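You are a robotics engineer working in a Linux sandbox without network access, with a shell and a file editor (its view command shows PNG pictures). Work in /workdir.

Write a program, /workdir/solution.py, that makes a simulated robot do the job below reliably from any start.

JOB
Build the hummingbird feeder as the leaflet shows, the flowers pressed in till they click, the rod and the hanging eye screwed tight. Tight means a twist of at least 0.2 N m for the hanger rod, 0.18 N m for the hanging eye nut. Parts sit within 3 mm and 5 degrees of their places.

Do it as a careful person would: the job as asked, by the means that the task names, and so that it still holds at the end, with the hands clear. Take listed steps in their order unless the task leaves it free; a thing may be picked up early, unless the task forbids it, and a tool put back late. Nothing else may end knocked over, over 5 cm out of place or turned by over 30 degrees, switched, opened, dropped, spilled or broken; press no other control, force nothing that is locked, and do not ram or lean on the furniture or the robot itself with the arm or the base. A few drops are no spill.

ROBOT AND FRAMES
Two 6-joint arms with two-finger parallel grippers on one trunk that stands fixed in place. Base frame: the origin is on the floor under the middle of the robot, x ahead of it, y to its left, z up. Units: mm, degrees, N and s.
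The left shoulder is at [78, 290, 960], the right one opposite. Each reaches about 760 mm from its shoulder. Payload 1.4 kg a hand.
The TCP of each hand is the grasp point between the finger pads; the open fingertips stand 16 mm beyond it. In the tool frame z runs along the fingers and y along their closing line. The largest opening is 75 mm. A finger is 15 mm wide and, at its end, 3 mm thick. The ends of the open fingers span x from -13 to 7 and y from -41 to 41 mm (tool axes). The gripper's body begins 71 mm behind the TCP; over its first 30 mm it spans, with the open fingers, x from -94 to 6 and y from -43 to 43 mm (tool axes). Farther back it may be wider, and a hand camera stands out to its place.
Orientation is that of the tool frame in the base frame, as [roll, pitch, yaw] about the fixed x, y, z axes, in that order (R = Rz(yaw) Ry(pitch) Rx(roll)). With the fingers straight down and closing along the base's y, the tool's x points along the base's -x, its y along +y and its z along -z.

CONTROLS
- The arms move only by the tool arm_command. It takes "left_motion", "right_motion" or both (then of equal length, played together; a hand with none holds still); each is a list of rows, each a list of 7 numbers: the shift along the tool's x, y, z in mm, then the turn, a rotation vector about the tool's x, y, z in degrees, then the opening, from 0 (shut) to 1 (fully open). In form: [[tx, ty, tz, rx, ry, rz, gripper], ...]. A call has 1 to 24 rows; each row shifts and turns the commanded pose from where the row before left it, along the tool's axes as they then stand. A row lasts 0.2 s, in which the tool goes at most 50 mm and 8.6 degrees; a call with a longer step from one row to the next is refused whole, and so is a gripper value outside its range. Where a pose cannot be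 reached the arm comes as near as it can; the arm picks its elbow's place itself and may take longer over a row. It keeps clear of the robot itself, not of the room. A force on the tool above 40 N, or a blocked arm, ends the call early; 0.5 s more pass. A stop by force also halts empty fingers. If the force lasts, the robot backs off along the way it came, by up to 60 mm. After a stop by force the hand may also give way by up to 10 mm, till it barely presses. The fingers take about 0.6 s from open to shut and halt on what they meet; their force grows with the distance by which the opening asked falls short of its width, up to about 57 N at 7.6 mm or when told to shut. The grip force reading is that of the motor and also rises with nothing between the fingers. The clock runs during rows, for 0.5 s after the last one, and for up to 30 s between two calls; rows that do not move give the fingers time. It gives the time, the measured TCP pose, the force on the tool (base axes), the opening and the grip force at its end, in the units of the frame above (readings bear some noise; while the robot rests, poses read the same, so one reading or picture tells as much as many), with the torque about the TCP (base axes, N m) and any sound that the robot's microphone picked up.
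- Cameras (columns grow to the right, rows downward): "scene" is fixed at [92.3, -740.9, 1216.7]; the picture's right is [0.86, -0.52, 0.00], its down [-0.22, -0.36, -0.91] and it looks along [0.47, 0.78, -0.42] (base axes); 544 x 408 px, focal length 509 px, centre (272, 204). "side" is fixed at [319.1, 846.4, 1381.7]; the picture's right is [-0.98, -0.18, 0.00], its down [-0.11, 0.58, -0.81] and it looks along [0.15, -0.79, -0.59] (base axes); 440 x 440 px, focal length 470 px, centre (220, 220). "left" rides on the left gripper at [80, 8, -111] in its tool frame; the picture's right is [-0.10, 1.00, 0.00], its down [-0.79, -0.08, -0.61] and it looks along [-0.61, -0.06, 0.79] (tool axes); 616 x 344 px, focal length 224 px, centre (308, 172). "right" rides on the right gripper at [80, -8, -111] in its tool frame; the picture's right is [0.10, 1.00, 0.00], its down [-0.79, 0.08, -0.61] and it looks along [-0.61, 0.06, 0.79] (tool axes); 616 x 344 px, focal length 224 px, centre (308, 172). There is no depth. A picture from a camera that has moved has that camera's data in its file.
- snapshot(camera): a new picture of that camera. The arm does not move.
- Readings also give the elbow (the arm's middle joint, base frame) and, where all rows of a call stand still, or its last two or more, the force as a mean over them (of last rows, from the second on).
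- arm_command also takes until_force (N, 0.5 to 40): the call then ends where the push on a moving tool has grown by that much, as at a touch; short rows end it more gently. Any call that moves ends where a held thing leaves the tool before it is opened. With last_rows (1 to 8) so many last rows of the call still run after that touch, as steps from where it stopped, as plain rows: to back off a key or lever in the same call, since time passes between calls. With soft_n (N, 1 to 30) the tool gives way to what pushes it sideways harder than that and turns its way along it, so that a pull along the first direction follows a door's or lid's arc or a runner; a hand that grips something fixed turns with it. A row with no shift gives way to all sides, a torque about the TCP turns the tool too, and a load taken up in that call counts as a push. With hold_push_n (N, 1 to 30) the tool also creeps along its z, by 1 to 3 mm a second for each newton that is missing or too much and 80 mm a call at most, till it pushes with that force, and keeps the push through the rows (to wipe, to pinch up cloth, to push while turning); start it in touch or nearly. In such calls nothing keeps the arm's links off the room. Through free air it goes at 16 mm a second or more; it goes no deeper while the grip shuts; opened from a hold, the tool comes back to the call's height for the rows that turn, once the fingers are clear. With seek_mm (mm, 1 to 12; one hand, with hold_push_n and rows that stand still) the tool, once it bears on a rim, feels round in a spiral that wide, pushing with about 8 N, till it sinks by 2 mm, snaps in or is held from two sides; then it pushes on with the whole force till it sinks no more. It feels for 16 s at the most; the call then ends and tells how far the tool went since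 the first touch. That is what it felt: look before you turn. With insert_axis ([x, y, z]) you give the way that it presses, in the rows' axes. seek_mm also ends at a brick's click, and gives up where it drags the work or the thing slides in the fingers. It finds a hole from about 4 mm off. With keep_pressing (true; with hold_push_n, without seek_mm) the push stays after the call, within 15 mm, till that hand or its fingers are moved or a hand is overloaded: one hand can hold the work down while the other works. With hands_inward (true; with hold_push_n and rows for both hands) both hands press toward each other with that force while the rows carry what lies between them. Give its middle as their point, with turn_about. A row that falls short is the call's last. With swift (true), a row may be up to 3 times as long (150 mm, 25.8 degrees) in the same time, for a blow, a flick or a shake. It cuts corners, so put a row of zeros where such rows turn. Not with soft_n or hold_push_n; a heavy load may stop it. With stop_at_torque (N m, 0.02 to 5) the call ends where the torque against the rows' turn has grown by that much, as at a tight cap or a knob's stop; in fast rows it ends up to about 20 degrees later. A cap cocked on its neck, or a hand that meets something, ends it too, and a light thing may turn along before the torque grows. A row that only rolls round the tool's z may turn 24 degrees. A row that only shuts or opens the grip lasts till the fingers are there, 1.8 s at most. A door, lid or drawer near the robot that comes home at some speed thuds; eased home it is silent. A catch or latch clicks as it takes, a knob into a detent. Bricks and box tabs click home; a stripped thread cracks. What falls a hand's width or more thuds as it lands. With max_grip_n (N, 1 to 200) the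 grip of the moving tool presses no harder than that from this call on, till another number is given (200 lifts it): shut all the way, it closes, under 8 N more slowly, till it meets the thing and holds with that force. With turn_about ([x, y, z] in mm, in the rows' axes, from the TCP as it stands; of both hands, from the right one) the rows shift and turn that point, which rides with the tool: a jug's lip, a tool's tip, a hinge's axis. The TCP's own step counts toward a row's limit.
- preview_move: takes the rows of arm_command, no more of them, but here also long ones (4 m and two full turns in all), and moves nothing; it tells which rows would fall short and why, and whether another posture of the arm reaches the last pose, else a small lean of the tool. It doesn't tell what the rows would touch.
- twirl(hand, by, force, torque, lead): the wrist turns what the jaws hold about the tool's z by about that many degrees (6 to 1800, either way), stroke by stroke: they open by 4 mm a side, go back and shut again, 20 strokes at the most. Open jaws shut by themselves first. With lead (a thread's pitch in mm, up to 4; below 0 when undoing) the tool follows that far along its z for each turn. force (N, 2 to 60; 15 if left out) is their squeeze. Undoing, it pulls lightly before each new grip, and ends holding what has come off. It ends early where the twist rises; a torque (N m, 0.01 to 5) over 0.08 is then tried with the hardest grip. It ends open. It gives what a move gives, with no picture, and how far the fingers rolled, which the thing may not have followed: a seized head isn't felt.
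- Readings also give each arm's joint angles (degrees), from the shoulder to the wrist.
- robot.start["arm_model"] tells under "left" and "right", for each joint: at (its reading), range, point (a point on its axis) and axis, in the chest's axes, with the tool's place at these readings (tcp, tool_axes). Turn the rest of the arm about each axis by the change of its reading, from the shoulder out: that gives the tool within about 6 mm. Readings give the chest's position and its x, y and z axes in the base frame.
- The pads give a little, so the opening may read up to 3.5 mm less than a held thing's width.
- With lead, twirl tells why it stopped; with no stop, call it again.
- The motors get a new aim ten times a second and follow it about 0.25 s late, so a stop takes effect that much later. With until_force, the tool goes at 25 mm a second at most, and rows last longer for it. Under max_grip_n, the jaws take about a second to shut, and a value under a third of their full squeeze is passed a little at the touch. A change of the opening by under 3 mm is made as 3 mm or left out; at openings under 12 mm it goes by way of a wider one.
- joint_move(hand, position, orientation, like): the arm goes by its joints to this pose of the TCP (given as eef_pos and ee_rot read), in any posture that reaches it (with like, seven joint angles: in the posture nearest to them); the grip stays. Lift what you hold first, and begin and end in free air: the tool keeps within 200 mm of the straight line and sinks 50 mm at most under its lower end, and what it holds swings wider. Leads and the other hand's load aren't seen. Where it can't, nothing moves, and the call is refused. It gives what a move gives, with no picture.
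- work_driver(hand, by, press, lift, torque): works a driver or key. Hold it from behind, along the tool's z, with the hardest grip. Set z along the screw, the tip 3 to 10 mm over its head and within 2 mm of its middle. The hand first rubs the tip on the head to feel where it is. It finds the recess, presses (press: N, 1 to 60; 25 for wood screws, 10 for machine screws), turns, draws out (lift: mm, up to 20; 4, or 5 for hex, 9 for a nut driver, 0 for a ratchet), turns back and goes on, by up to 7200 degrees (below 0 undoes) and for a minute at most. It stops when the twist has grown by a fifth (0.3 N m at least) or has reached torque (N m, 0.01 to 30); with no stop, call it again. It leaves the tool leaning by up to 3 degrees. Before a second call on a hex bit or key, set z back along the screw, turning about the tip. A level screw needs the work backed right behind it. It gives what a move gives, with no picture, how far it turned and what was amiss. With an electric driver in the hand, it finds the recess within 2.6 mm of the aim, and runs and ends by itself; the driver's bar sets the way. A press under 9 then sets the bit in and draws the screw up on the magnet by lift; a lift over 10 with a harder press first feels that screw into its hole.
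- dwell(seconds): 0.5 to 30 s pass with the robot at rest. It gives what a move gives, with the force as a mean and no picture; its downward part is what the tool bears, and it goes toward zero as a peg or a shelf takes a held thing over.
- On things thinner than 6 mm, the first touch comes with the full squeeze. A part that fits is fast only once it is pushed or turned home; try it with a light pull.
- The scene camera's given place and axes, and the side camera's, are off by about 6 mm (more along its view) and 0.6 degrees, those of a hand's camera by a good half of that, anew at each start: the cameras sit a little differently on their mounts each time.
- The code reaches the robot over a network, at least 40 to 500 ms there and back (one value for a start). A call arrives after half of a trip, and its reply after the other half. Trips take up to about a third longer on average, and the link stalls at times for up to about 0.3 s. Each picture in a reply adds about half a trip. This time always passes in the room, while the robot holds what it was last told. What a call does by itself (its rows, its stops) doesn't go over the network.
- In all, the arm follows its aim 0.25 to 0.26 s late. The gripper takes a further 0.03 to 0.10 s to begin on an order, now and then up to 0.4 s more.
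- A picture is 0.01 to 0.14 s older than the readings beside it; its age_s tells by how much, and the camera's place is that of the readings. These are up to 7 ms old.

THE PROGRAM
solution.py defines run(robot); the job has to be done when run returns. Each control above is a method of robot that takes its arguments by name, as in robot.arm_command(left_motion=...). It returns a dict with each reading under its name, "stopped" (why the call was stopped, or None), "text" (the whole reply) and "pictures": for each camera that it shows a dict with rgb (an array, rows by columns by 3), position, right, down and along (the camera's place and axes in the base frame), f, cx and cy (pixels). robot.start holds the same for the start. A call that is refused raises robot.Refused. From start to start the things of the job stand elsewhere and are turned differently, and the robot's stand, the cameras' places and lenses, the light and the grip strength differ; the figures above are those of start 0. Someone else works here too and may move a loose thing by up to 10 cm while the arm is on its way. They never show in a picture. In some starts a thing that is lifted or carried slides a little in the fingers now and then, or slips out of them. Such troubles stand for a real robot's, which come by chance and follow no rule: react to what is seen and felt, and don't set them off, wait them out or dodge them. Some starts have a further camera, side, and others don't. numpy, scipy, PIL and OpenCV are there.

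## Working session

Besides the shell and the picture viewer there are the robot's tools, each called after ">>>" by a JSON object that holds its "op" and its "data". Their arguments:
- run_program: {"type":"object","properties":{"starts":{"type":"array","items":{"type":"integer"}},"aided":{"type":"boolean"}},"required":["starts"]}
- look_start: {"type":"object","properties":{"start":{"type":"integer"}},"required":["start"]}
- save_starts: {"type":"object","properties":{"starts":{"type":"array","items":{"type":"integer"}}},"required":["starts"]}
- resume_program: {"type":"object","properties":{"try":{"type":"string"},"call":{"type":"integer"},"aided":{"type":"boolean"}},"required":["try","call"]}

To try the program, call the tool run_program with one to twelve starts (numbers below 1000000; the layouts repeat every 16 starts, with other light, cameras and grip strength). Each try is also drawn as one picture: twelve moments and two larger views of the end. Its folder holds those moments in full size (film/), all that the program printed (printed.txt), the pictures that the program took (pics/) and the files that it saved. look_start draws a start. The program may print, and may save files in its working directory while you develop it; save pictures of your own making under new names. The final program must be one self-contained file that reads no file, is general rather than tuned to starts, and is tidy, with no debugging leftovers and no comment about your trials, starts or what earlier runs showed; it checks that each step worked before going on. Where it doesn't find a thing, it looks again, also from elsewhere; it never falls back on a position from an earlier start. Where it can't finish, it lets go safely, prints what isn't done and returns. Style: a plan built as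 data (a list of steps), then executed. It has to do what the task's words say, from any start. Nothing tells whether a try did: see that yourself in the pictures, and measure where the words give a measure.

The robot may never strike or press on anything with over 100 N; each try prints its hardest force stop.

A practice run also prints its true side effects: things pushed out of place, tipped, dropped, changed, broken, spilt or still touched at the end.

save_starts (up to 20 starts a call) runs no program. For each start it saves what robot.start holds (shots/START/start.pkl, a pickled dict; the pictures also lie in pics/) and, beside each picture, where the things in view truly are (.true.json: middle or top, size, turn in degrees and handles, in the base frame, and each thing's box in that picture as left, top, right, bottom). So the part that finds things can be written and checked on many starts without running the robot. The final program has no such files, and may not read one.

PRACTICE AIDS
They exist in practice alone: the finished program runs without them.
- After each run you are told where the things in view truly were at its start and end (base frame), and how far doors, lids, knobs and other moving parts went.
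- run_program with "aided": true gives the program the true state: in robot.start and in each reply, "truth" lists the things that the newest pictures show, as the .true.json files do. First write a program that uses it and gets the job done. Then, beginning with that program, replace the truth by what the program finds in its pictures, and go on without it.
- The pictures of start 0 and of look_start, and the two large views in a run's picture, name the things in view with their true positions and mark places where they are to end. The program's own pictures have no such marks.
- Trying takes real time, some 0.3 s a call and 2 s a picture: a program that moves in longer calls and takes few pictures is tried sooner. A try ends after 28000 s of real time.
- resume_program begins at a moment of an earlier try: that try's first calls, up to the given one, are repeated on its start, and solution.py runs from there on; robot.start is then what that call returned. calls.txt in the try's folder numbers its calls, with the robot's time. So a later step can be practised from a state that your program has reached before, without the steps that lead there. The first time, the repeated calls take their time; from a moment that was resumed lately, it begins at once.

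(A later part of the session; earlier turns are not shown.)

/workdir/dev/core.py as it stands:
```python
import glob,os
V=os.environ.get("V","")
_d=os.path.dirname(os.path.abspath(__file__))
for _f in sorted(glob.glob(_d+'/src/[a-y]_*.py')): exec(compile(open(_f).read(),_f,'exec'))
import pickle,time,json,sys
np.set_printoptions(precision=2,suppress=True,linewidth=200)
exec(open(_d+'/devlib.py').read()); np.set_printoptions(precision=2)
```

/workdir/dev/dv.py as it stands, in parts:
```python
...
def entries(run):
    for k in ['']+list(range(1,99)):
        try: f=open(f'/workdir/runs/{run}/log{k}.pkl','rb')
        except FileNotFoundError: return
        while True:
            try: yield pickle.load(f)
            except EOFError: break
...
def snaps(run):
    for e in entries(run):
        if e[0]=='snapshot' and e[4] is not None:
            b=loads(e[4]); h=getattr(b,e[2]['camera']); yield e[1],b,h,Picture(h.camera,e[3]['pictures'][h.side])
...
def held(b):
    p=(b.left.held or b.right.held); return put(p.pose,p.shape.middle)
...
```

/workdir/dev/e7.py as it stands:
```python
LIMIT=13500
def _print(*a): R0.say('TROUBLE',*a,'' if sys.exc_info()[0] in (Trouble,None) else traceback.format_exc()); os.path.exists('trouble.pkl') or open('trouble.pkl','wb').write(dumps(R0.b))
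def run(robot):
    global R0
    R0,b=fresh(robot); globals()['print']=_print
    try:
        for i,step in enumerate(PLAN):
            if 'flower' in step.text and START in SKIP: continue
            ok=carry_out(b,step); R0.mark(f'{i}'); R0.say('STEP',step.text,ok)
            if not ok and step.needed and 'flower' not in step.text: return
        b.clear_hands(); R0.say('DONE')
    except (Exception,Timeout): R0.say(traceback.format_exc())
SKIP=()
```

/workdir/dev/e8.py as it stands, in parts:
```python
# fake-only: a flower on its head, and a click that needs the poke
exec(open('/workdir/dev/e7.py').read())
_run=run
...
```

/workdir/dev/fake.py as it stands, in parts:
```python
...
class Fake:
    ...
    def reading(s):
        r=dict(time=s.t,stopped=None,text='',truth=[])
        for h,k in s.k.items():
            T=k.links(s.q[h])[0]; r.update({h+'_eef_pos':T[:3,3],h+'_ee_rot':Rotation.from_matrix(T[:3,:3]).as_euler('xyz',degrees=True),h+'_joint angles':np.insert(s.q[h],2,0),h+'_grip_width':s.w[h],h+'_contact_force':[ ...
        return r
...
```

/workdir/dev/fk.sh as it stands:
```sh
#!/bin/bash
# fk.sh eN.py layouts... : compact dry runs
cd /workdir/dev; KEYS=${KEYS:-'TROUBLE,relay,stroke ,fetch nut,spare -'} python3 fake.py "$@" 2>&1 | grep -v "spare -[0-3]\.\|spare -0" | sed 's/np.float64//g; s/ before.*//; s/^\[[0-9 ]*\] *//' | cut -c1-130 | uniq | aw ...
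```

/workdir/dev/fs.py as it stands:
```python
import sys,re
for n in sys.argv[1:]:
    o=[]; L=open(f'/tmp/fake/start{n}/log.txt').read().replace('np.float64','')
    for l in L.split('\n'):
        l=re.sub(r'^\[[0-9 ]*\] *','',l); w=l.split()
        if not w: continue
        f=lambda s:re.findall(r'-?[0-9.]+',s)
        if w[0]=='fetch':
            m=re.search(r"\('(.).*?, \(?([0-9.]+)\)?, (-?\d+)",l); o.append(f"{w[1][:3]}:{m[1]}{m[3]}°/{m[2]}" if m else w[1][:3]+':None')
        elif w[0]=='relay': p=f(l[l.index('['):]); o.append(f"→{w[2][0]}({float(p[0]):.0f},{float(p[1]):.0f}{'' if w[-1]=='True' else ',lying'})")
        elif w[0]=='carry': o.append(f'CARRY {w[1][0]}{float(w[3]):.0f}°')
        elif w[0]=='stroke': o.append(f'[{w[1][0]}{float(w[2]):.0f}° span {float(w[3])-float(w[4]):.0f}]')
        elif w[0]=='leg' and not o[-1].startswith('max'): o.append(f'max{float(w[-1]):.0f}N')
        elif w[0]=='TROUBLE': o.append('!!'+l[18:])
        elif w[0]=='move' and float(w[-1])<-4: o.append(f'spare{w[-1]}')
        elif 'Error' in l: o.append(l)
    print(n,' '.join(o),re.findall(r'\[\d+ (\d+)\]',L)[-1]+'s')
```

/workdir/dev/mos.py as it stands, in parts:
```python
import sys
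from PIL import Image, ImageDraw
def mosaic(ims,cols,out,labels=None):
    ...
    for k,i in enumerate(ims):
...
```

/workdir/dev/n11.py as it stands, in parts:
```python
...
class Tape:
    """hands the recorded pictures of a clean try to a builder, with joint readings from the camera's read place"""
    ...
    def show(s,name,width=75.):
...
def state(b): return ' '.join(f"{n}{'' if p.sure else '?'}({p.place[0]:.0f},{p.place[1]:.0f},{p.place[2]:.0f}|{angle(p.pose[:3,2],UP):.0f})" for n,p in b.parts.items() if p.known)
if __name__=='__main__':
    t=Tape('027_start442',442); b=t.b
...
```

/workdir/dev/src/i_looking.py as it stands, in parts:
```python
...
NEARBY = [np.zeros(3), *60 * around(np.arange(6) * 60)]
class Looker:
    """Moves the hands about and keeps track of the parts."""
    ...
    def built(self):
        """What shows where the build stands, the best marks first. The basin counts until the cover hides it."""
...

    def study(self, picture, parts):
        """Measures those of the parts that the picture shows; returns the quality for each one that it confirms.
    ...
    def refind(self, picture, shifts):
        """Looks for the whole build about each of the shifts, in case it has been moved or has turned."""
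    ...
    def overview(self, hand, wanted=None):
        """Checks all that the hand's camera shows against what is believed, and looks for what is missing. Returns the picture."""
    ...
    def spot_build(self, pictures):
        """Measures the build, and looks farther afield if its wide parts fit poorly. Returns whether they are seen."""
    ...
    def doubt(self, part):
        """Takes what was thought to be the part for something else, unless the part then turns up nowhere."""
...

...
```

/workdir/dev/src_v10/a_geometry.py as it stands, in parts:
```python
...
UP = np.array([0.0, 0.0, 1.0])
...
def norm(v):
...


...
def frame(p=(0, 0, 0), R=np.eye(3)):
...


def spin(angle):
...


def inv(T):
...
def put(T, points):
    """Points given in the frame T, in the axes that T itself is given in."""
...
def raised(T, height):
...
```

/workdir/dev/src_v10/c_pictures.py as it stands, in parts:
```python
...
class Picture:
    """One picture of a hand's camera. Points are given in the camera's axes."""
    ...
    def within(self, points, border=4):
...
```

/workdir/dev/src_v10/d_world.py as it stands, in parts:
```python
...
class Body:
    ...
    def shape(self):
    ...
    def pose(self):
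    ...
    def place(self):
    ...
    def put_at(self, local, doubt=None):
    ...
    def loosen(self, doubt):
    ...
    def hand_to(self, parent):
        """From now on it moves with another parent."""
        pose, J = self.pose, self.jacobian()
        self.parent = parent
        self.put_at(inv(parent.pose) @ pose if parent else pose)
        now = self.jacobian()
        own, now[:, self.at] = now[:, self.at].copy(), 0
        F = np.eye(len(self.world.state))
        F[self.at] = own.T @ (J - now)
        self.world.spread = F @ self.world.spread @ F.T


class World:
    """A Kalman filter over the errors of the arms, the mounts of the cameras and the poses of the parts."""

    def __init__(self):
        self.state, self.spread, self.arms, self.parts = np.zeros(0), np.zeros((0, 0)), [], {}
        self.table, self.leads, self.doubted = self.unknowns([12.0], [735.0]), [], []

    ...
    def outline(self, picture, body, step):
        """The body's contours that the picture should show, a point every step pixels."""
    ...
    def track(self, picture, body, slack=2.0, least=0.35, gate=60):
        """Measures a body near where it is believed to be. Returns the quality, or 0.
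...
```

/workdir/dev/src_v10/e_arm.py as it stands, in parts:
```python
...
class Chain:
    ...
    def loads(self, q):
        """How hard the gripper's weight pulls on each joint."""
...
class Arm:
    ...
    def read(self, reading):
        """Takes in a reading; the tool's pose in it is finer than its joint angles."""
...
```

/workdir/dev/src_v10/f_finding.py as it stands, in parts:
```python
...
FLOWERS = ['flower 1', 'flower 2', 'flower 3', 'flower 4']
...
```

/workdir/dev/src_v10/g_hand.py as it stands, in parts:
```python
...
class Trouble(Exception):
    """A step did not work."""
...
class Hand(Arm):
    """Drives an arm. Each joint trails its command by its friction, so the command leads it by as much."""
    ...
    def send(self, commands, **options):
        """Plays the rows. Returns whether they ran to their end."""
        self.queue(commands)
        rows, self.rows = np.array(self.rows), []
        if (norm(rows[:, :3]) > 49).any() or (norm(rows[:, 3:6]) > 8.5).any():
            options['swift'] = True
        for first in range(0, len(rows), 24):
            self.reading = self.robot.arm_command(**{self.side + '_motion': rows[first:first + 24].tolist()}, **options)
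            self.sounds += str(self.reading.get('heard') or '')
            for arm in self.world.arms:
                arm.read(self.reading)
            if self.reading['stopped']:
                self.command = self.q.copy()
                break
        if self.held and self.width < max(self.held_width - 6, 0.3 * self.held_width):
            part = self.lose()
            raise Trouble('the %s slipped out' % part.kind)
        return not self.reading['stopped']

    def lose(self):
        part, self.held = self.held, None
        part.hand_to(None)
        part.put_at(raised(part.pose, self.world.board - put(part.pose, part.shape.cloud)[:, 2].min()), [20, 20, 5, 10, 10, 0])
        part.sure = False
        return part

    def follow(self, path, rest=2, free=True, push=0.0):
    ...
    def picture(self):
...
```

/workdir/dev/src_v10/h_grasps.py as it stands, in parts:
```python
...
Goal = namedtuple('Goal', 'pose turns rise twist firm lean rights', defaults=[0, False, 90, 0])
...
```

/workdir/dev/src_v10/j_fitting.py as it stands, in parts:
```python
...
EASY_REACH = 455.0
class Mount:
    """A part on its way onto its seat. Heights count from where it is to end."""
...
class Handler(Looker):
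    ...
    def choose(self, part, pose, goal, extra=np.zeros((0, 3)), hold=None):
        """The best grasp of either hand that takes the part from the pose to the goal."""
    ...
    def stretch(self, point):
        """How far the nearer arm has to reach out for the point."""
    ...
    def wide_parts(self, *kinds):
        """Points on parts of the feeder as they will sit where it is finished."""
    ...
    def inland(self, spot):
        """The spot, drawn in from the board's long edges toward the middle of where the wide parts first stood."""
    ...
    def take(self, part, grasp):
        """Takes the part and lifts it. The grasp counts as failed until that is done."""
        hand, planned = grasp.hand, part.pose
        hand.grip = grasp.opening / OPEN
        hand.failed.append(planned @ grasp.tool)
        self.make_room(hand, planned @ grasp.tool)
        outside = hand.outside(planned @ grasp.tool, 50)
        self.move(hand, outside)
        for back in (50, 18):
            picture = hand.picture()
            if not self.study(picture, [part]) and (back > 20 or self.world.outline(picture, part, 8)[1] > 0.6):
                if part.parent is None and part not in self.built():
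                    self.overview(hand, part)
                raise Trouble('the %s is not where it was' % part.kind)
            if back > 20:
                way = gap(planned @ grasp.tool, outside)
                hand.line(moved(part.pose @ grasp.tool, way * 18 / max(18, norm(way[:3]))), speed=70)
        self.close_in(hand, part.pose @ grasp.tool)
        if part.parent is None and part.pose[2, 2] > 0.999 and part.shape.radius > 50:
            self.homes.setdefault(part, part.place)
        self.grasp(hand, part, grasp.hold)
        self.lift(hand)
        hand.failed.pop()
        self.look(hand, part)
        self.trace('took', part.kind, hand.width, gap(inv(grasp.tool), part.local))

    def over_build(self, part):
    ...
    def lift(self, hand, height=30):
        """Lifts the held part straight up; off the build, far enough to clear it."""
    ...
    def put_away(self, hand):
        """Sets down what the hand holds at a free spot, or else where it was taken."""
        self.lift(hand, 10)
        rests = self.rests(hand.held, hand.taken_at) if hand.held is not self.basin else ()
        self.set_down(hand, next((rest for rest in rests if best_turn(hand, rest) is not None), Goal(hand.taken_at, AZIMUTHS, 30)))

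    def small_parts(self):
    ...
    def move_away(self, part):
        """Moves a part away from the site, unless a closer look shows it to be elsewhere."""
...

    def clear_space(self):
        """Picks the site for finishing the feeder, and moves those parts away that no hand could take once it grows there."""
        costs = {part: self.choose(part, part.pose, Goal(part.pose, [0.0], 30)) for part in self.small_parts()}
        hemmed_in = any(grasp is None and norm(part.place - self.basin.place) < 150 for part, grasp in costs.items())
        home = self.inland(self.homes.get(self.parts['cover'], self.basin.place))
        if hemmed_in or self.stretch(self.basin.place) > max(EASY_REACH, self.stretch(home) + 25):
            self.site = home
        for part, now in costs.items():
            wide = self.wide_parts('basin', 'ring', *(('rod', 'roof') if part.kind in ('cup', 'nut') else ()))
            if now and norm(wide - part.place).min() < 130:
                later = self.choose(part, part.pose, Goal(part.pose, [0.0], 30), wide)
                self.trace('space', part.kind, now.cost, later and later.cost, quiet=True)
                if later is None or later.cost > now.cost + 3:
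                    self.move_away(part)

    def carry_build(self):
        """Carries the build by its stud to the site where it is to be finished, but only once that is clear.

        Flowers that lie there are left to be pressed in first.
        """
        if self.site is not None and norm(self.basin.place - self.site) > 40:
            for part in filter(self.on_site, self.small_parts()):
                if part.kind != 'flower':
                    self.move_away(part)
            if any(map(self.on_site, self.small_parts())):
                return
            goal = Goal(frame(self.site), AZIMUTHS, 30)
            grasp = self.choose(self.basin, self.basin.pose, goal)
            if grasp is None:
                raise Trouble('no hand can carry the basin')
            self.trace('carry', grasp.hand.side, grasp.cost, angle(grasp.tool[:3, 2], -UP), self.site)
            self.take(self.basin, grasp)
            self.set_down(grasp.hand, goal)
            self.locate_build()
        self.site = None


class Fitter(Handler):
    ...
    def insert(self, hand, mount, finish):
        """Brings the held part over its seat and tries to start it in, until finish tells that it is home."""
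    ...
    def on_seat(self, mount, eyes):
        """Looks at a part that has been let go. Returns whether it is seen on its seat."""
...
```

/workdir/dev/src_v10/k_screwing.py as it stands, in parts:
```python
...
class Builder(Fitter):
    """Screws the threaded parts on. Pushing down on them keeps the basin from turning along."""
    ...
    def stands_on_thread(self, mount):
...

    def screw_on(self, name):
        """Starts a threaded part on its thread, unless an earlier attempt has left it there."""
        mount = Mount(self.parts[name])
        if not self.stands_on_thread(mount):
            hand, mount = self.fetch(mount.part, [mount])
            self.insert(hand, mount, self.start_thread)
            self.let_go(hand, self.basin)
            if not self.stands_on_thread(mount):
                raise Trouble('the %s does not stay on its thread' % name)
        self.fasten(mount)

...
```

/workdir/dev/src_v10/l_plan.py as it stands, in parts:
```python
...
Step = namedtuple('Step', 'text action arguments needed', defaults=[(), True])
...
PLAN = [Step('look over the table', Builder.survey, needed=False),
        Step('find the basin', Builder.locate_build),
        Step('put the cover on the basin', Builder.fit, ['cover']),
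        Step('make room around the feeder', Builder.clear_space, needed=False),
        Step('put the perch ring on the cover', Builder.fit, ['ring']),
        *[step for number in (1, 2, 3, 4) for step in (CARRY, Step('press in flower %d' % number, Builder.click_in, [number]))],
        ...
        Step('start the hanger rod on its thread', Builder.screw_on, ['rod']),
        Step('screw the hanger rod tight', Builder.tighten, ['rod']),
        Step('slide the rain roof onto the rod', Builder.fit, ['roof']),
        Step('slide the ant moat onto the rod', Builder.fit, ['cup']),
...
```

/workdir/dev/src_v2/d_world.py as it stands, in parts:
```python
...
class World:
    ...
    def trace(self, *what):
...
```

```bash
cd /workdir/dev; python3 - <<'E'
def ed(f,a,b):
    p='src/'+f; s=open(p).read(); assert s.count(a)==1,(f,a,s.count(a)); open(p,'w').write(s.replace(a,b))
# falling
ed('d_world.py','''        self.world.spread = F @ self.world.spread @ F.T

''','''        self.world.spread = F @ self.world.spread @ F.T

    def fall(self):
        """From now on it is supposed to lie on the board, somewhere below where it was."""
        self.hand_to(None)
        self.put_at(raised(self.pose, self.world.board - put(self.pose, self.shape.cloud)[:, 2].min()), [20, 20, 5, 10, 10, 0])
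        self.sure = False

''')
ed('g_hand.py','''            part = self.lose()
            raise Trouble('the %s slipped out' % part.kind)
        return not self.reading['stopped']

    def lose(self):
        part, self.held = self.held, None
        part.hand_to(None)
        part.put_at(raised(part.pose, self.world.board - put(part.pose, part.shape.cloud)[:, 2].min()), [20, 20, 5, 10, 10, 0])
        part.sure = False
        return part
''','''            part, self.held = self.held, None
            part.fall()
            raise Trouble('the %s slipped out' % part.kind)
        return not self.reading['stopped']
''')
# slipped onto the thread
ed('k_screwing.py','''    def screw_on(self, name):
        """Starts a threaded part on its thread, unless an earlier attempt has left it there."""
        mount = Mount(self.parts[name])
        if not self.stands_on_thread(mount):
''','''    def slipped_onto_thread(self, mount):
        """Whether a part that was lost over the build is seen on its thread."""
        part = mount.part
        if part.parent or part.sure or not part.known or not self.over_build(part):
            return False
        part.hand_to(self.basin)
        if not self.stands_on_thread(mount):
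            part.fall()
        return part.sure

    def screw_on(self, name):
        """Starts a threaded part on its thread, unless an earlier attempt has left it there."""
        mount = Mount(self.parts[name])
        if not (self.stands_on_thread(mount) or self.slipped_onto_thread(mount)):
''')
# doubt
ed('j_fitting.py','''                    self.overview(hand, part)
                raise Trouble('the %s is not where it was' % part.kind)
''','''                    self.overview(hand, part)
                if part.kind == 'nut' and sum(norm(old[:3, 3] - part.place) < 50 for old in self.left.failed + self.right.failed) > 1:
                    self.doubt(part)
                raise Trouble('the %s is not where it was' % part.kind)
''')
# put away inland
ed('j_fitting.py','''        """Sets down what the hand holds at a free spot, or else where it was taken."""
        self.lift(hand, 10)
        rests = self.rests(hand.held, hand.taken_at) if hand.held is not self.basin else ()
''','''        """Sets down what the hand holds at a free spot, if possible away from the board's edges, or else where it was taken."""
        self.lift(hand, 10)
        rests = self.rests(hand.held, hand.taken_at) if hand.held is not self.basin else ()
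        rests = sorted(rests, key=lambda rest: norm(self.inland(rest.pose[:3, 3]) - rest.pose[:3, 3]) > 45)
''')
# second room check
s=open('src/j_fitting.py').read(); a=s[s.index('    def clear_space(self):'):s.index('    def carry_build(self):')]
ed('j_fitting.py',a,'''    def lifting_grasp(self, part, extra=np.zeros((0, 3))):
        return self.choose(part, part.pose, Goal(part.pose, [0.0], 30), extra)

    def free_parts(self):
        """Moves those parts away that would be hard to take once the feeder has grown."""
        for part, now in [(part, self.lifting_grasp(part)) for part in self.small_parts()]:
            wide = self.wide_parts('basin', 'ring', *(('rod', 'roof') if part.kind in ('cup', 'nut') else ()))
            if now and norm(wide - part.place).min() < 130:
                later = self.lifting_grasp(part, wide)
                self.trace('space', part.kind, now.cost, later and later.cost, quiet=True)
                if later is None or later.cost > now.cost + 3:
                    self.move_away(part)

    def clear_space(self):
        """Picks the site for finishing the feeder, and makes room there."""
        hemmed_in = any(norm(part.place - self.basin.place) < 150 and not self.lifting_grasp(part) for part in self.small_parts())
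        home = self.inland(self.homes.get(self.parts['cover'], self.basin.place))
        if hemmed_in or self.stretch(self.basin.place) > max(EASY_REACH, self.stretch(home) + 25):
            self.site = home
        self.free_parts()

    def clear_eaves(self):
        """Makes room for the roof where the build now stands: it creeps while the rod is screwed in."""
        self.site = None
        self.free_parts()

''')
ed('l_plan.py','''        Step('slide the rain roof''','''        Step('make room for the rain roof', Builder.clear_eaves, needed=False),
        Step('slide the rain roof''')
E
grep -n "lose(" src/*.py e*.py devlib.py | head; diff -r src_v10 src | grep -c '^[<>]'
cat > n13.py <<'E'
from n11 import *
import copy
t=Tape('027_start452',452); b=t.b; P=b.parts
names=sorted((f.split('/')[-1][:5].replace('_','') for f in glob.glob('/workdir/runs/027_start452/pics/*.png') if 'left' in f or 'right' in f))
for n in [n for n in names if 0<int(n[:3])<15]: b.overview(t.show(n))
print(state(b))
for k in ['cover','ring',*FLOWERS,'rod','roof','cup']:
    m=Mount(P[k],FLOWERS.index(k) if k in FLOWERS else None); P[k].hand_to(b.basin); P[k].put_at(inv(b.basin.pose)@m.pose(),[.4,.4,1,.4,.4,1]); P[k].fitted=P[k].known=P[k].sure=True
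nut=P['nut']; nut.known=False
for l,r in (('469l','470r'),('482l','483r'),('505l','507r')):
    hl,hr=t.show(l),t.show(r); b.refind(hr.picture() if l!='505l' else hl.picture(),NEARBY); print(l,b.spot_build([hl.picture(),hr.picture()]),b.basin.place,flush=True)
b.viewers=lambda *a,**k:iter(())
def test(l,r,turns,w=75.):
    hl,hr=t.show(l,w),t.show(r); b.basin.loosen([2,2,0,0,0,2]); ok=b.spot_build([hl.picture()]); o=[]
    for turn in turns:
        keep=b.world.state.copy(),b.world.spread.copy(),b.basin.base.copy()
        nut.known=True; nut.hand_to(None); nut.put_at(frame(b.basin.place+200*UP)@spin(turn)); nut.fall(); m=Mount(nut)
        res=b.slipped_onto_thread(m); o.append(f'{turn}:{res}'+(f'(h{m.height:.1f} a{m.aside:.1f} t{m.tilt:.0f})' if res else ''))
        nut.fall(); nut.known=False; b.world.state,b.world.spread,b.basin.base=keep
    print(l,r,ok,*o,flush=True)
T=(0,30,60,90,120,150)
print('bare rod'); test('505l','507r',T); test('505l','483r',T); test('505l','539r',T); test('482l','483r',T,65)
print('nut on rod'); test('559l','574r',T); test('570l','574r',T); test('593l','580r',T); test('595l','580r',T); test('599l','580r',T)
E
time python3 n13.py
```

```text
63
basin(472,179,746|0) ring(430,-39,746|0) cover(434,479,746|0) roof(650,378,746|0) cup(618,57,746|0) flower 1(460,299,746|0) flower 2(369,284,745|0) flower 3(352,108,743|0) flower 4(634,200,745|5) rod(513,-211,744|0) nut(535,-261,747|8)
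469l True [463.66 190.77 746.57]
482l True [463.87 191.08 746.47]
505l True [465.11 189.16 745.82]
bare rod
505l 507r True 0:False 30:False 60:False 90:False 120:False 150:False
505l 483r True 0:False 30:False 60:False 90:False 120:False 150:False
505l 539r True 0:True(h11.7 a0.7 t3) 30:True(h11.6 a0.5 t4) 60:True(h11.6 a0.8 t1) 90:True(h11.8 a0.6 t3) 120:True(h11.8 a0.6 t4) 150:True(h11.9 a0.7 t2)
482l 483r True 0:False 30:False 60:False 90:False 120:False 150:False
nut on rod
559l 574r True 0:True(h6.3 a0.3 t1) 30:True(h6.5 a0.1 t3) 60:True(h6.4 a0.2 t0) 90:True(h6.1 a0.2 t4) 120:True(h6.0 a0.1 t6) 150:True(h6.4 a0.1 t3)
570l 574r True 0:False 30:False 60:False 90:False 120:False 150:False
593l 580r True 0:True(h6.3 a0.5 t2) 30:True(h5.8 a0.2 t3) 60:True(h6.0 a0.2 t3) 90:True(h5.8 a0.3 t4) 120:True(h5.9 a0.3 t2) 150:True(h5.8 a0.4 t2)
595l 580r True 0:False 30:False 60:False 90:False 120:False 150:False
599l 580r False 0:False 30:False 60:False 90:False 120:False 150:False
real	0m27.093s
user	0m52.696s
sys	0m0.396s
```

```bash
cd /workdir/dev; python3 - <<'E'
from mos import *
ims=[Image.open(f'/workdir/runs/027_start452/pics/{n}.png').convert('RGB').rotate(180) for n in ('539_right','570_left','595_left','599_left')]
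mosaic(ims,2,'/tmp/b.png',['539r','570l','595l','599l'])
E
L="0 1 2 3 4 5 6 7 8 9 10 11 12 13 14 15"
KEYS='TROUBLE,Trace,Error' ./fk.sh e7.py $L | tr '\n' ' '; python3 fs.py $L > /tmp/new.txt
rm -rf /tmp/dev10; mkdir /tmp/dev10; cp *.py /tmp/dev10/; cp -r src_v10 /tmp/dev10/src; (cd /tmp/dev10; KEYS='TROUBLE,Trace,Error' python3 fake.py e7.py $L | tr '\n' ' '); python3 fs.py $L > /tmp/old.txt; echo; diff /tmp/old.txt /tmp/new.txt
```

```text
; == 0 820s cpu 22;  ; == 1 784s cpu 23;  ; == 2 788s cpu 24;  ; == 3 862s cpu 23;  ; == 4 832s cpu 25;  ; == 5 789s cpu 21;  ; == 6 819s cpu 22;  ; == 7 809s cpu 22;  ; == 8 816s cpu 37;  ; == 9 884s cpu 22;  ; == 10 815s cpu 24;  ; == 11 824s cpu 26;  ; == 12 886s cpu 25;  ; == 13 857s cpu 22;  ; == 14 880s cpu 25;  ; == 15 865s cpu 24;   == 0 820s cpu 19  == 1 784s cpu 20  == 2 788s cpu 21  == 3 862s cpu 24  == 4 832s cpu 26  == 5 789s cpu 23  == 6 819s cpu 23  == 7 809s cpu 23  == 8 816s cpu 36  == 9 884s cpu 24  == 10 815s cpu 24  == 11 824s cpu 26  == 12 886s cpu 24  == 13 857s cpu 22  == 14 880s cpu 24  == 15 865s cpu 22 
```

View /tmp/b.png

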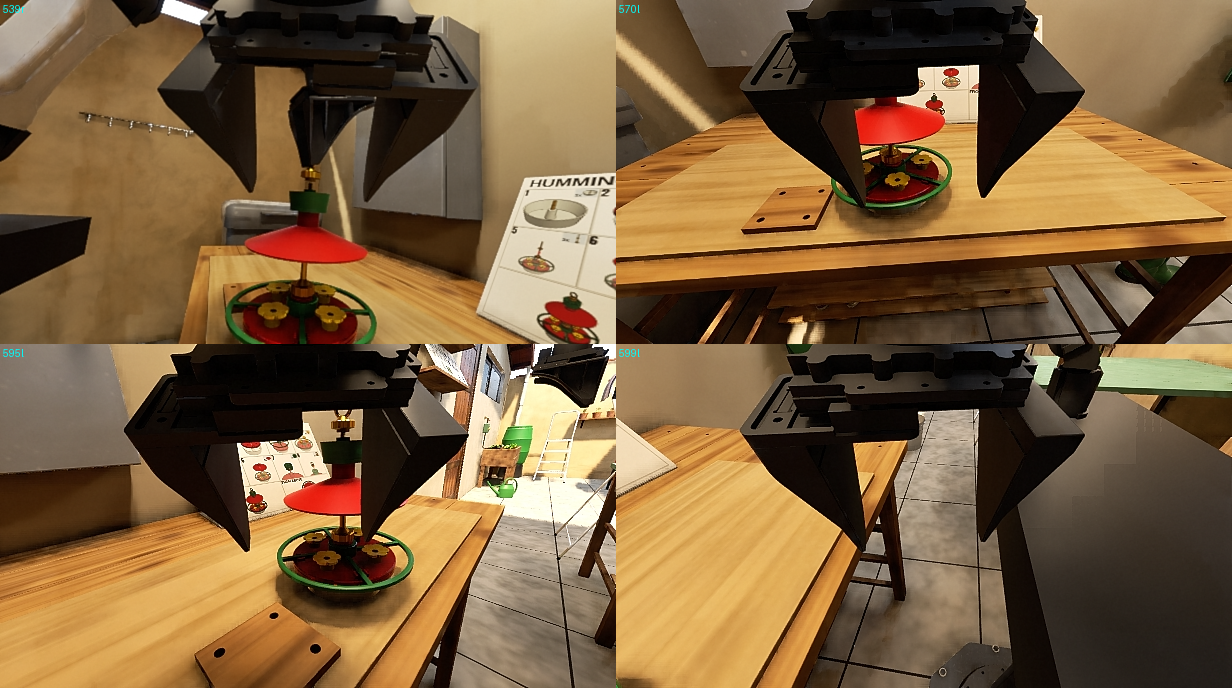

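```bash
cd /workdir/dev; cat > e12.py <<'E'
exec(open('/workdir/dev/e7.py').read())
MODE=os.environ['MODE']
def _shift(x,y): return Step('shift',lambda b:b.basin.put_at(frame((x,y,b.basin.place[2]),b.basin.pose[:3,:3])))
if MODE=='creep':
    PLAN.insert([s.text for s in PLAN].index('screw the hanger rod tight')+1,_shift(494,219)); PLAN.insert(3,_shift(468,220))
if MODE in('slip','fell'):
    _pull,_once=Builder.pull,set()
    def pull(s,hand,mount):
        p=mount.part
        if p not in _once:
            _once.add(p); hand.held=None; p.fall()
            if MODE=='fell':
                seat=Builder.on_seat
                def miss(s,m,eyes): seat(s,m,eyes); m.part.sure=False; return False
                Builder.on_seat=miss; loc=Builder.locate
                def locate(s,q):
                    R0.say('TROUBLE','after miss',q.kind,q.parent,q.sure,q.place); Builder.on_seat=seat; Builder.locate=loc; q.put_at(frame((470,480,s.world.board))); return loc(s,q)
                Builder.locate=locate
            raise Trouble('the %s slipped out'%p.kind)
        return _pull(s,hand,mount)
    Builder.pull=pull
if MODE=='twice':
    _aim,_once,_sd,_pa=Builder.aim,set(),Builder.set_down,Builder.put_away
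    def aim(s,hand,mount,offset):
        if mount.part not in _once: _once.add(mount.part); raise Trouble('INJ')
        return _aim(s,hand,mount,offset)
    def put_away(s,hand):
        p,t=hand.held,hand.taken_at[:3,3]; _pa(s,hand); R0.say('away',p.kind,'%.0f,%.0f>%.0f,%.0f'%(*t[:2],*p.place[:2]))
    Builder.aim,Builder.put_away=aim,put_away
if MODE=='ghost':
    _take,_n=Builder.take,[0]
    def take(s,part,grasp):
        st=Builder.study
        if part.kind=='nut' and not s.world.doubted and _n[0]<4: _n[0]+=1; _n.append(part.pose); Builder.study=lambda *a:{}
        try: return _take(s,part,grasp)
        finally:
            Builder.study=st
            if part.kind=='nut' and not part.known: R0.say('TROUBLE','doubted',s.world.doubted); part.known=True; part.put_at(frame((470,480,s.world.board)))
    Builder.take=take
E
cp e12.py /tmp/dev10/
echo creep new; MODE=creep KEYS='Trace,Error,DONE' ./fk.sh e12.py 10; python3 fs.py 10
(cd /tmp/dev10; echo creep old; MODE=creep KEYS='Trace,Error,DONE' python3 fake.py e12.py 10; python3 fs.py 10 | cut -c150-520)
echo slip; MODE=slip KEYS='Trace,Error,DONE' ./fk.sh e12.py 4 9; python3 fs.py 4 9
echo fell; MODE=fell KEYS='Trace,Error,DONE' ./fk.sh e12.py 4 9; python3 fs.py 4 9
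echo ghost; MODE=ghost KEYS='Trace,Error,DONE' ./fk.sh e12.py 4 9; python3 fs.py 4 9
```

```text
creep new
DONE; == 10 824s cpu 26; 
10 cov:l0°/0.1 →l(426,509) rin:l15°/3.3 flo:l0°/1.2 flo:l0°/1.3 flo:l23°/2.7 flo:l23°/4.3 rod:l53°/63.5 →l(426,509) rod:l8°/0.1 [l0° span 225] max35N →l(438,500) roo:l30°/2.9 cup:l15°/0.4 nut:None →r(433,-72) nut:l15°/2.5 [l15° span 158] max31N 824s
creep old

== 10 639s cpu 69
 roo:l30°/2.9 cup:None !!slide the ant moat onto the rod: no hand gets the cup to its seat.  cup:None !!slide the ant moat onto the rod: no hand gets the cup to its seat.  cup:None !!slide the ant moat onto the rod: no hand gets the cup to its seat.  cup:None !!slide the ant moat onto the rod: no hand gets the cup to its seat.  cup:None !!slide the ant moat onto the ro
slip
DONE; == 4 840s cpu 26; 
DONE; == 9 891s cpu 21; 
4 cov:l0°/0.1 rin:l15°/3.1 flo:l0°/1.2 flo:l0°/1.3 flo:l0°/1.6 flo:l30°/7.4 →l(431,437) flo:l8°/1.3 rod:r53°/63.7 →l(448,507) rod:l15°/0.3 !!start the hanger rod on its thread: the rod slipped out.  [l8° span 225] max32N roo:l30°/3.3 cup:l38°/12.5 →l(424,458) cup:l15°/0.4 nut:None →r(424,-72) nut:l15°/2.4 !!start the hanging eye on its thread: the nut slipped out.  [l8° span 165] max35N 840s
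9 cov:l8°/0.1 rin:r30°/5.0 CARRY l8° flo:l0°/1.2 flo:l0°/1.2 flo:l8°/1.4 flo:l53°/67.0 →r(455,91) flo:l0°/1.3 rod:None →r(455,91) rod:l8°/0.1 !!start the hanger rod on its thread: the rod slipped out.  [l0° span 225] max36N roo:l45°/15.2 →l(476,-176) roo:l38°/5.5 cup:l15°/0.3 nut:None →r(455,91) nut:l15°/2.3 !!start the hanging eye on its thread: the nut slipped out.  [l8° span 218] max38N 891s
fell
DONE; == 4 941s cpu 27; 
DONE; == 9 1008s cpu 23; 
4 cov:l0°/0.1 rin:l15°/3.1 flo:l0°/1.2 flo:l0°/1.3 flo:l0°/1.6 flo:l30°/7.4 →l(431,437) flo:l8°/1.3 rod:r53°/63.7 →l(448,507) rod:l15°/0.3 !!start the hanger rod on its thread: the rod slipped out.  !! rod None False [477.83 169.94 743.58] rod:l15°/0.4 [l8° span 225] max32N roo:l30°/3.4 cup:l38°/12.5 →l(424,458) cup:l15°/0.4 nut:None →r(424,-72) nut:l15°/2.3 !!start the hanging eye on its thread: the nut slipped out.  !! nut None False [477.16 169.69 744.04] nut:l15°/2.4 [l8° span 165] max35N 941s
9 cov:l8°/0.1 rin:r30°/5.0 CARRY l8° flo:l0°/1.2 flo:l0°/1.2 flo:l8°/1.4 flo:l53°/67.0 →r(455,91) flo:l0°/1.3 rod:None →r(455,91) rod:l8°/0.1 !!start the hanger rod on its thread: the rod slipped out.  !! rod None False [452.34 373.23 743.9 ] rod:l8°/0.1 [l0° span 225] max36N roo:l45°/15.2 →l(476,-176) roo:l38°/5.5 cup:l15°/0.3 nut:None →r(455,91) nut:l15°/2.3 !!start the hanging eye on its thread: the nut slipped out.  !! nut None False [455.76 373.89 744.2 ] nut:None →l(455,91) nut:l15°/2.2 [l8° span 218] max38N 1008s
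ghost
DONE; == 4 839s cpu 25; 
DONE; == 9 910s cpu 23; 
4 cov:l0°/0.1 rin:l15°/3.1 flo:l0°/1.2 flo:l0°/1.3 flo:l0°/1.6 flo:l30°/7.4 →l(431,437) flo:l8°/1.3 rod:r53°/63.7 →l(448,507) rod:l15°/0.3 [l8° span 225] max32N roo:l30°/3.3 cup:l38°/12.5 →l(424,458) cup:l15°/0.4 nut:None →r(424,-72) !!start the hanging eye on its thread: the nut is not where it was.  nut:None →r(424,-72) !!rray([ 522.52, -283.96,  747.  ])] !!start the hanging eye on its thread: the nut is not where it was.  nut:l15°/2.4 [l8° span 165] max35N 839s
9 cov:l8°/0.1 rin:r30°/5.0 CARRY l8° flo:l0°/1.2 flo:l0°/1.2 flo:l8°/1.4 flo:l53°/67.0 →r(455,91) flo:l0°/1.3 rod:None →r(455,91) rod:l8°/0.1 [l0° span 225] max36N roo:l45°/15.2 →l(476,-176) roo:l38°/5.5 cup:l15°/0.3 nut:None →r(455,91) !!start the hanging eye on its thread: the nut is not where it was.  nut:None →r(455,91) !!rray([ 581.19, -356.29,  756.  ])] !!start the hanging eye on its thread: the nut is not where it was.  nut:None →l(455,91) nut:l15°/2.2 [l8° span 218] max38N 910s
```

```bash
cd /workdir/dev; L="0 1 2 3 4 5 6 7 8 9 10 11 12 13 14 15"; MODE=twice KEYS='TROUBLE,away,Trace,Error,DONE' python3 fake.py e12.py $L 2>&1 | grep -v INJ | sed 's/^\[[0-9 ]*\] *//; s/away //' | cut -c1-140 | awk '{printf "%s; ", $0} /^==/{print ""}'
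```

```text
cover 452,370>446,369; ring 481,-180>476,-182; flower 397,155>533,53; flower 358,48>353,52; flower 393,-7>389,-3; flower 534,53>531,56; rod 534,49>531,52; roof 623,322>620,322; cup 431,82>427,84; nut 534,49>530,51; DONE; == 0 1324s cpu 34; 
cover 409,525>404,522; ring 412,40>407,43; flower 312,304>404,522; flower 552,320>547,320; flower 600,199>405,522; flower 390,488>385,485; rod 389,488>386,485; roof 625,478>405,521; cup 595,78>592,80; nut 386,65>382,68; DONE; == 1 1265s cpu 33; 
cover 450,481>445,479; ring 559,-58>556,-56; flower 354,240>445,479; flower 357,145>482,479; flower 600,190>596,190; flower 442,446>437,444; rod 446,515>443,513; roof 621,432>617,431; cup 406,5>402,8; nut 446,478>441,476; DONE; == 2 1259s cpu 34; 
cover 448,320>442,320; ring 468,-230>462,-231; flower 365,172>470,66; flower 380,-62>444,43; flower 468,200>462,201; flower 472,95>468,98; rod 441,77>438,81; roof 657,137>589,138; cup 448,74>444,76; nut 441,77>437,80; DONE; == 3 1348s cpu 37; 
cover 448,470>443,468; ring 430,-46>427,-43; flower 377,278>443,468; flower 358,98>426,435; flower 468,290>463,290; flower 426,435>421,433; rod 444,504>441,503; roof 660,364>444,467; cup 419,456>414,453; nut 419,-75>417,-72; DONE; == 4 1310s cpu 34; 
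cover 360,494>354,490; ring 533,-19>530,-17; flower 332,316>386,491; flower 386,454>380,451; flower 541,320>536,321; flower 612,219>387,491; rod 387,455>383,453; roof 568,470>564,468; cup 317,81>388,492; nut 392,491>387,489; DONE; == 5 1268s cpu 26; 
cover 461,381>456,380; ring 564,-163>560,-164; flower 480,261>474,262; flower 431,81>519,86; flower 522,253>517,253; flower 586,310>582,311; rod 520,80>518,83; roof 718,303>652,304; cup 390,11>526,81; nut 524,44>520,47; DONE; == 6 1307s cpu 29; 
cover 412,358>406,357; ring 474,-177>469,-179; flower 382,131>474,75; flower 451,167>444,161; flower 486,-33>484,-30; flower 590,77>475,74; rod 444,87>441,91; roof 672,272>473,-173; cup 589,18>586,20; nut 444,87>440,90; DONE; == 7 1310s cpu 31; 
cover 448,470>443,468; ring 584,-70>580,-73; flower 360,346>462,468; flower 362,163>462,505; flower 593,237>589,237; flower 614,185>610,185; rod 464,504>461,503; roof 679,353>463,468; cup 413,60>464,468; nut 462,431>457,430; DONE; == 8 1280s cpu 47; 
cover 456,374>450,373; ring 476,-176>471,-178; flower 363,238>482,77; flower 382,92>455,53; flower 553,259>548,259; flower 452,88>448,91; rod 452,88>448,91; roof 474,-173>472,-170; cup 452,-29>449,-26; nut 452,88>448,90; DONE; == 9 1376s cpu 32; 
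cover 451,528>446,525; ring 448,-46>445,-43; flower 447,562>443,560; flower 524,394>519,393; flower 578,530>574,529; flower 585,60>582,62; rod 448,562>445,561; roof 659,358>445,-43; cup 425,510>421,507; nut 424,-74>422,-70; DONE; == 10 1305s cpu 35; 
cover 441,445>436,443; ring 602,-55>598,-57; flower 382,229>451,443; flower 361,-52>452,479; flower 616,280>612,280; flower 611,180>607,180; rod 474,442>471,442; roof 611,397>607,396; cup 433,-67>430,-64; nut 451,406>446,405; DONE; == 11 1298s cpu 37; 
cover 451,480>446,478; ring 459,-70>456,-67; flower 360,202>483,478; flower 518,358>513,357; flower 590,224>586,224; flower 446,442>441,439; rod 446,441>443,439; roof 456,-67>454,-65; cup 422,-35>419,-32; nut 446,477>441,475; DONE; == 12 1382s cpu 36; 
cover 409,343>402,342; ring 456,-216>450,-217; flower 395,15>391,19; flower 481,-84>478,-81; flower 464,98>460,101; flower 464,102>460,105; rod 464,97>461,101; roof 659,268>582,268; cup 401,-76>399,-73; nut 495,48>492,50; DONE; == 13 1352s cpu 35; 
cover 448,320>442,320; ring 468,-230>463,-231; flower 377,181>464,-15; flower 511,206>506,207; flower 437,6>433,9; flower 437,6>433,10; rod 436,1>434,5; roof 694,240>596,241; cup 443,-4>440,-1; nut 435,-41>431,-37; DONE; == 14 1375s cpu 38; 
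cover 438,505>433,503; ring 493,-49>490,-46; flower 415,194>410,195; flower 585,90>581,91; flower 448,466>444,464; flower 448,466>444,464; rod 448,466>445,465; roof 448,502>444,500; cup 500,91>496,93; nut 448,539>444,537; DONE; == 15 1338s cpu 37; 
```

```bash
cd /workdir/dev; cat > n14.py <<'E'
from dv import *
import core,collections
Looker.trace=Hand.trace=lambda *a,**k:None
ORDER=['cover','ring','rod','roof','cup','nut']
class Eye:
    def __init__(s,p): s.p=p
    def picture(s): return s.p
def scan(run):
    out=[]; cnt=collections.Counter()
    for e in entries(run):
        if e[0]!='snapshot' or e[4] is None or e[2]['camera']=='scene': continue
        b=loads(e[4]); P=b.parts; h=getattr(b,e[2]['camera'])
        if not b.basin.known or b.basin.carried or h.held: continue
        nxt=next((k for k in ORDER if not P[k].fitted),None)
        if nxt is None: break
        part=P[nxt]; m=Mount(part); seat=put(m.pose(),part.shape.middle); pic=Picture(h.camera,e[3]['pictures'][h.side])
        if part.known and norm(part.place-m.pose()[:3,3])<110 or part.parent is b.basin: continue
        c=put(inv(pic.camera.pose),seat)
        if not pic.within(c,20) or norm(c)>450 or cnt[nxt]>=4: continue
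        cnt[nxt]+=1; b.world.doubted=[]
        for a in b.hands: a.held=None if a.held is part else a.held
        part.known=True; part.hand_to(None); part.put_at(raised(m.pose(),20)); part.fall(); part.hand_to(b.basin)
        ok=b.on_seat(m,[Eye(pic)]); out.append((nxt,e[1],round(norm(c)),bool(part.sure),bool(ok)))
    return run,out
if __name__=='__main__':
    from multiprocessing import Pool
    tot=collections.Counter(); bad=collections.Counter()
    with Pool(2) as Q:
        for run,out in Q.imap(scan,[f'022_start{n}' for n in (304,305,306,307,308,312,313,314,317,324,328)]):
            for o in out: tot[o[0]]+=1; bad[o[0]]+=o[3]
            print(run,len(out),[o for o in out if o[3]],flush=True)
    print(tot,bad)
E
time timeout 400 python3 n14.py
```

```text
022_start304 15 []
022_start305 9 []
022_start306 13 []
022_start307 13 []
022_start308 17 [('nut', 506, 337, True, False)]
022_start312 12 [('cup', 537, 256, True, True)]
022_start313 14 [('roof', 326, 144, True, False)]
022_start314 11 [('roof', 372, 139, True, False)]
022_start317 13 []
022_start324 12 [('rod', 85, 246, True, True)]
022_start328 13 [('rod', 139, 251, True, True), ('rod', 142, 250, True, True), ('rod', 145, 250, True, True)]
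Counter({'rod': 44, 'roof': 44, 'cover': 31, 'ring': 15, 'nut': 5, 'cup': 3}) Counter({'rod': 4, 'roof': 2, 'nut': 1, 'cup': 1, 'cover': 0, 'ring': 0})
real	0m26.933s
user	0m48.832s
sys	0m1.576s
```

```bash
cd /workdir/dev; grep -n "def best_of" -A22 src/d_world.py; grep -n "def track" -A26 src/d_world.py; cat > n15.py <<'E'
from dv import *
import core,collections
Looker.trace=Hand.trace=lambda *a,**k:None
ORDER=['cover','ring','rod','roof','cup','nut']
def quality(blob,e,kind,there):
    b=loads(blob); h=getattr(b,e[2]['camera']); pic=Picture(h.camera,e[3]['pictures'][h.side]); part=b.parts[kind]; m=Mount(part); b.world.doubted=[]
    if there: m.turn=m.askew
    c=put(inv(pic.camera.pose),put(m.pose(),part.shape.middle))
    if not pic.within(c,20) or norm(c)>450 or norm(c)<190: return None
    for a in b.hands: a.held=None if a.held is part else a.held
    part.fitted=False; b.study(pic,b.built()); part.known=True
    z=m.height if there else m.seat.rest
    part.hand_to(b.basin); part.put_at(inv(b.basin.pose)@m.pose(z),[1.2,1.2,3,2,2,3]); q=b.world.track(pic,part,1.0)
    return round(float(q),2),round(float(b.world.outline(pic,part,8)[1]),2),e[1],round(norm(c))
def scan(run):
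    out=[]; cnt=collections.Counter()
    for e in entries(run):
        if e[0]!='snapshot' or e[4] is None or e[2]['camera']=='scene': continue
        b=loads(e[4]); P=b.parts; h=getattr(b,e[2]['camera'])
        if not b.basin.known or b.basin.carried or h.held: continue
        nxt=next((k for k in ORDER if not P[k].fitted),None); last=([None]+[k for k in ORDER if P[k].fitted])[-1]
        jobs=[]
        if nxt and P[nxt].parent is not b.basin and not (P[nxt].known and norm(P[nxt].place-Mount(P[nxt]).pose()[:3,3])<110): jobs.append((nxt,False))
        if last and not any(a.held and norm(a.held.place-b.basin.place)<250 for a in b.hands) and all(norm((a.pose[:3,3]-b.basin.place)[:2])>45 for a in b.hands) or last=='nut': jobs.append((last,True))
        for k,there in jobs:
            if cnt[k,there]<8:
                r=quality(e[4],e,k,there)
                if r: cnt[k,there]+=1; out.append((k,there,r,run[-3:]))
    return out
if __name__=='__main__':
    from multiprocessing import Pool
    with Pool(2) as Q: O=sum(Q.map(scan,[f'022_start{n}' for n in (304,305,306,307,308,312,313,314,317,324,328)]),[])
    for k in ORDER:
        F=sorted((o[2]+(o[3],) for o in O if o[0]==k and not o[1]),reverse=True); T=np.array([o[2][0] for o in O if o[0]==k and o[1] and o[2][1]>.5])
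        print(k,'empty',len(F),F[:5],'| there',len(T),len(T) and np.percentile(T,[5,15,30,50,80]))
E
time timeout 400 python3 n15.py
```

```text
221:    def best_of(self, body, trials, least, enough):
222-        """Keeps what the best of the trials makes of the body, if its quality is over least. Returns that quality, or 0."""
223-        best = start = least, body.base, self.state, self.spread
224-        for trial in trials:
225-            body.base, self.state, self.spread = start[1], start[2].copy(), start[3].copy()
226-            best = max(best, (trial(), body.base, self.state, self.spread), key=lambda outcome: outcome[0])
227-            if best[0] > enough:
228-                break
229-        body.base, self.state, self.spread = best[1:]
230-        return 0.0 if best is start else best[0]
231-
232-    def track(self, picture, body, slack=2.0, least=0.35, gate=60):
233-        """Measures a body near where it is believed to be. Returns the quality, or 0.
234-
235-        The body counts as having moved, by about slack, only if that explains the picture far better.
236-        A fit that is more surprising than the gate is dropped.
237-        """
238-        if self.outline(picture, body, 8)[1] < (0.08 if body.fitted else 0.2):
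239-            return 0.0
240-        start, loose = self.state.copy(), self.spread + np.diag(np.square(slack * body.leeway()))
241-        vague = self.search(picture, body, loose) > 20
242-        fit = self.refine(picture, body, start, loose, (9, 9, 4, 4, 2, 2)[0 if vague else 2:])
243-        self.state = start
232:    def track(self, picture, body, slack=2.0, least=0.35, gate=60):
233-        """Measures a body near where it is believed to be. Returns the quality, or 0.
234-
235-        The body counts as having moved, by about slack, only if that explains the picture far better.
236-        A fit that is more surprising than the gate is dropped.
237-        """
238-        if self.outline(picture, body, 8)[1] < (0.08 if body.fitted else 0.2):
239-            return 0.0
240-        start, loose = self.state.copy(), self.spread + np.diag(np.square(slack * body.leeway()))
241-        vague = self.search(picture, body, loose) > 20
242-        fit = self.refine(picture, body, start, loose, (9, 9, 4, 4, 2, 2)[0 if vague else 2:])
243-        self.state = start
244-        if fit is None or fit.quality < least or fit.count < 6:
245-            return 0.0
246-        surprise, if_moved = self.surprise(fit.rows, fit.misses), self.surprise(fit.rows, fit.misses, loose)
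247-        if if_moved < min(surprise - 20, 40):
248-            self.spread, surprise = loose, if_moved
249-        if surprise > gate:
250-            return 0.0
251-        trust = 12 / max(surprise, 12)
252-        self.learn(trust * fit.rows, trust * fit.misses)
253-        return fit.quality
cover empty 35 [(0.0, 0.97, 10, 243, '304'), (0.0, 0.97, 10, 240, '317'), (0.0, 0.97, 10, 238, '307'), (0.0, 0.97, 4, 327, '312'), (0.0, 0.96, 21, 238, '308')] | there 0 0
ring empty 15 [(0.0, 0.88, 41, 393, '317'), (0.0, 0.81, 41, 348, '313'), (0.0, 0.79, 88, 272, '328'), (0.0, 0.71, 41, 375, '307'), (0.0, 0.69, 65, 353, '306')] | there 54 [0.61 0.69 0.75 0.84 0.89]
rod empty 88 [(0.52, 0.28, 94, 286, '308'), (0.5, 0.32, 151, 251, '328'), (0.49, 0.32, 145, 250, '328'), (0.49, 0.3, 154, 251, '328'), (0.47, 0.32, 148, 250, '328')] | there 2 [0.04 0.12 0.24 0.41 0.65]
roof empty 88 [(0.0, 0.98, 320, 345, '308'), (0.0, 0.98, 287, 344, '312'), (0.0, 0.93, 404, 345, '314'), (0.0, 0.93, 304, 305, '307'), (0.0, 0.9, 283, 301, '324')] | there 3 [0.97 0.97 0.98 0.98 0.99]
cup empty 2 [(0.41, 0.68, 537, 256, '312'), (0.0, 0.0, 452, 298, '328')] | there 5 [0.74 0.75 0.76 0.77 0.77]
nut empty 8 [(0.42, 0.49, 506, 337, '308'), (0.0, 1.0, 535, 251, '308'), (0.0, 1.0, 510, 203, '308'), (0.0, 1.0, 498, 251, '308'), (0.0, 1.0, 476, 250, '304')] | there 75 [0.5  0.61 0.68 0.74 0.84]
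real	1m5.215s
user	2m6.173s
sys	0m0.945s
```

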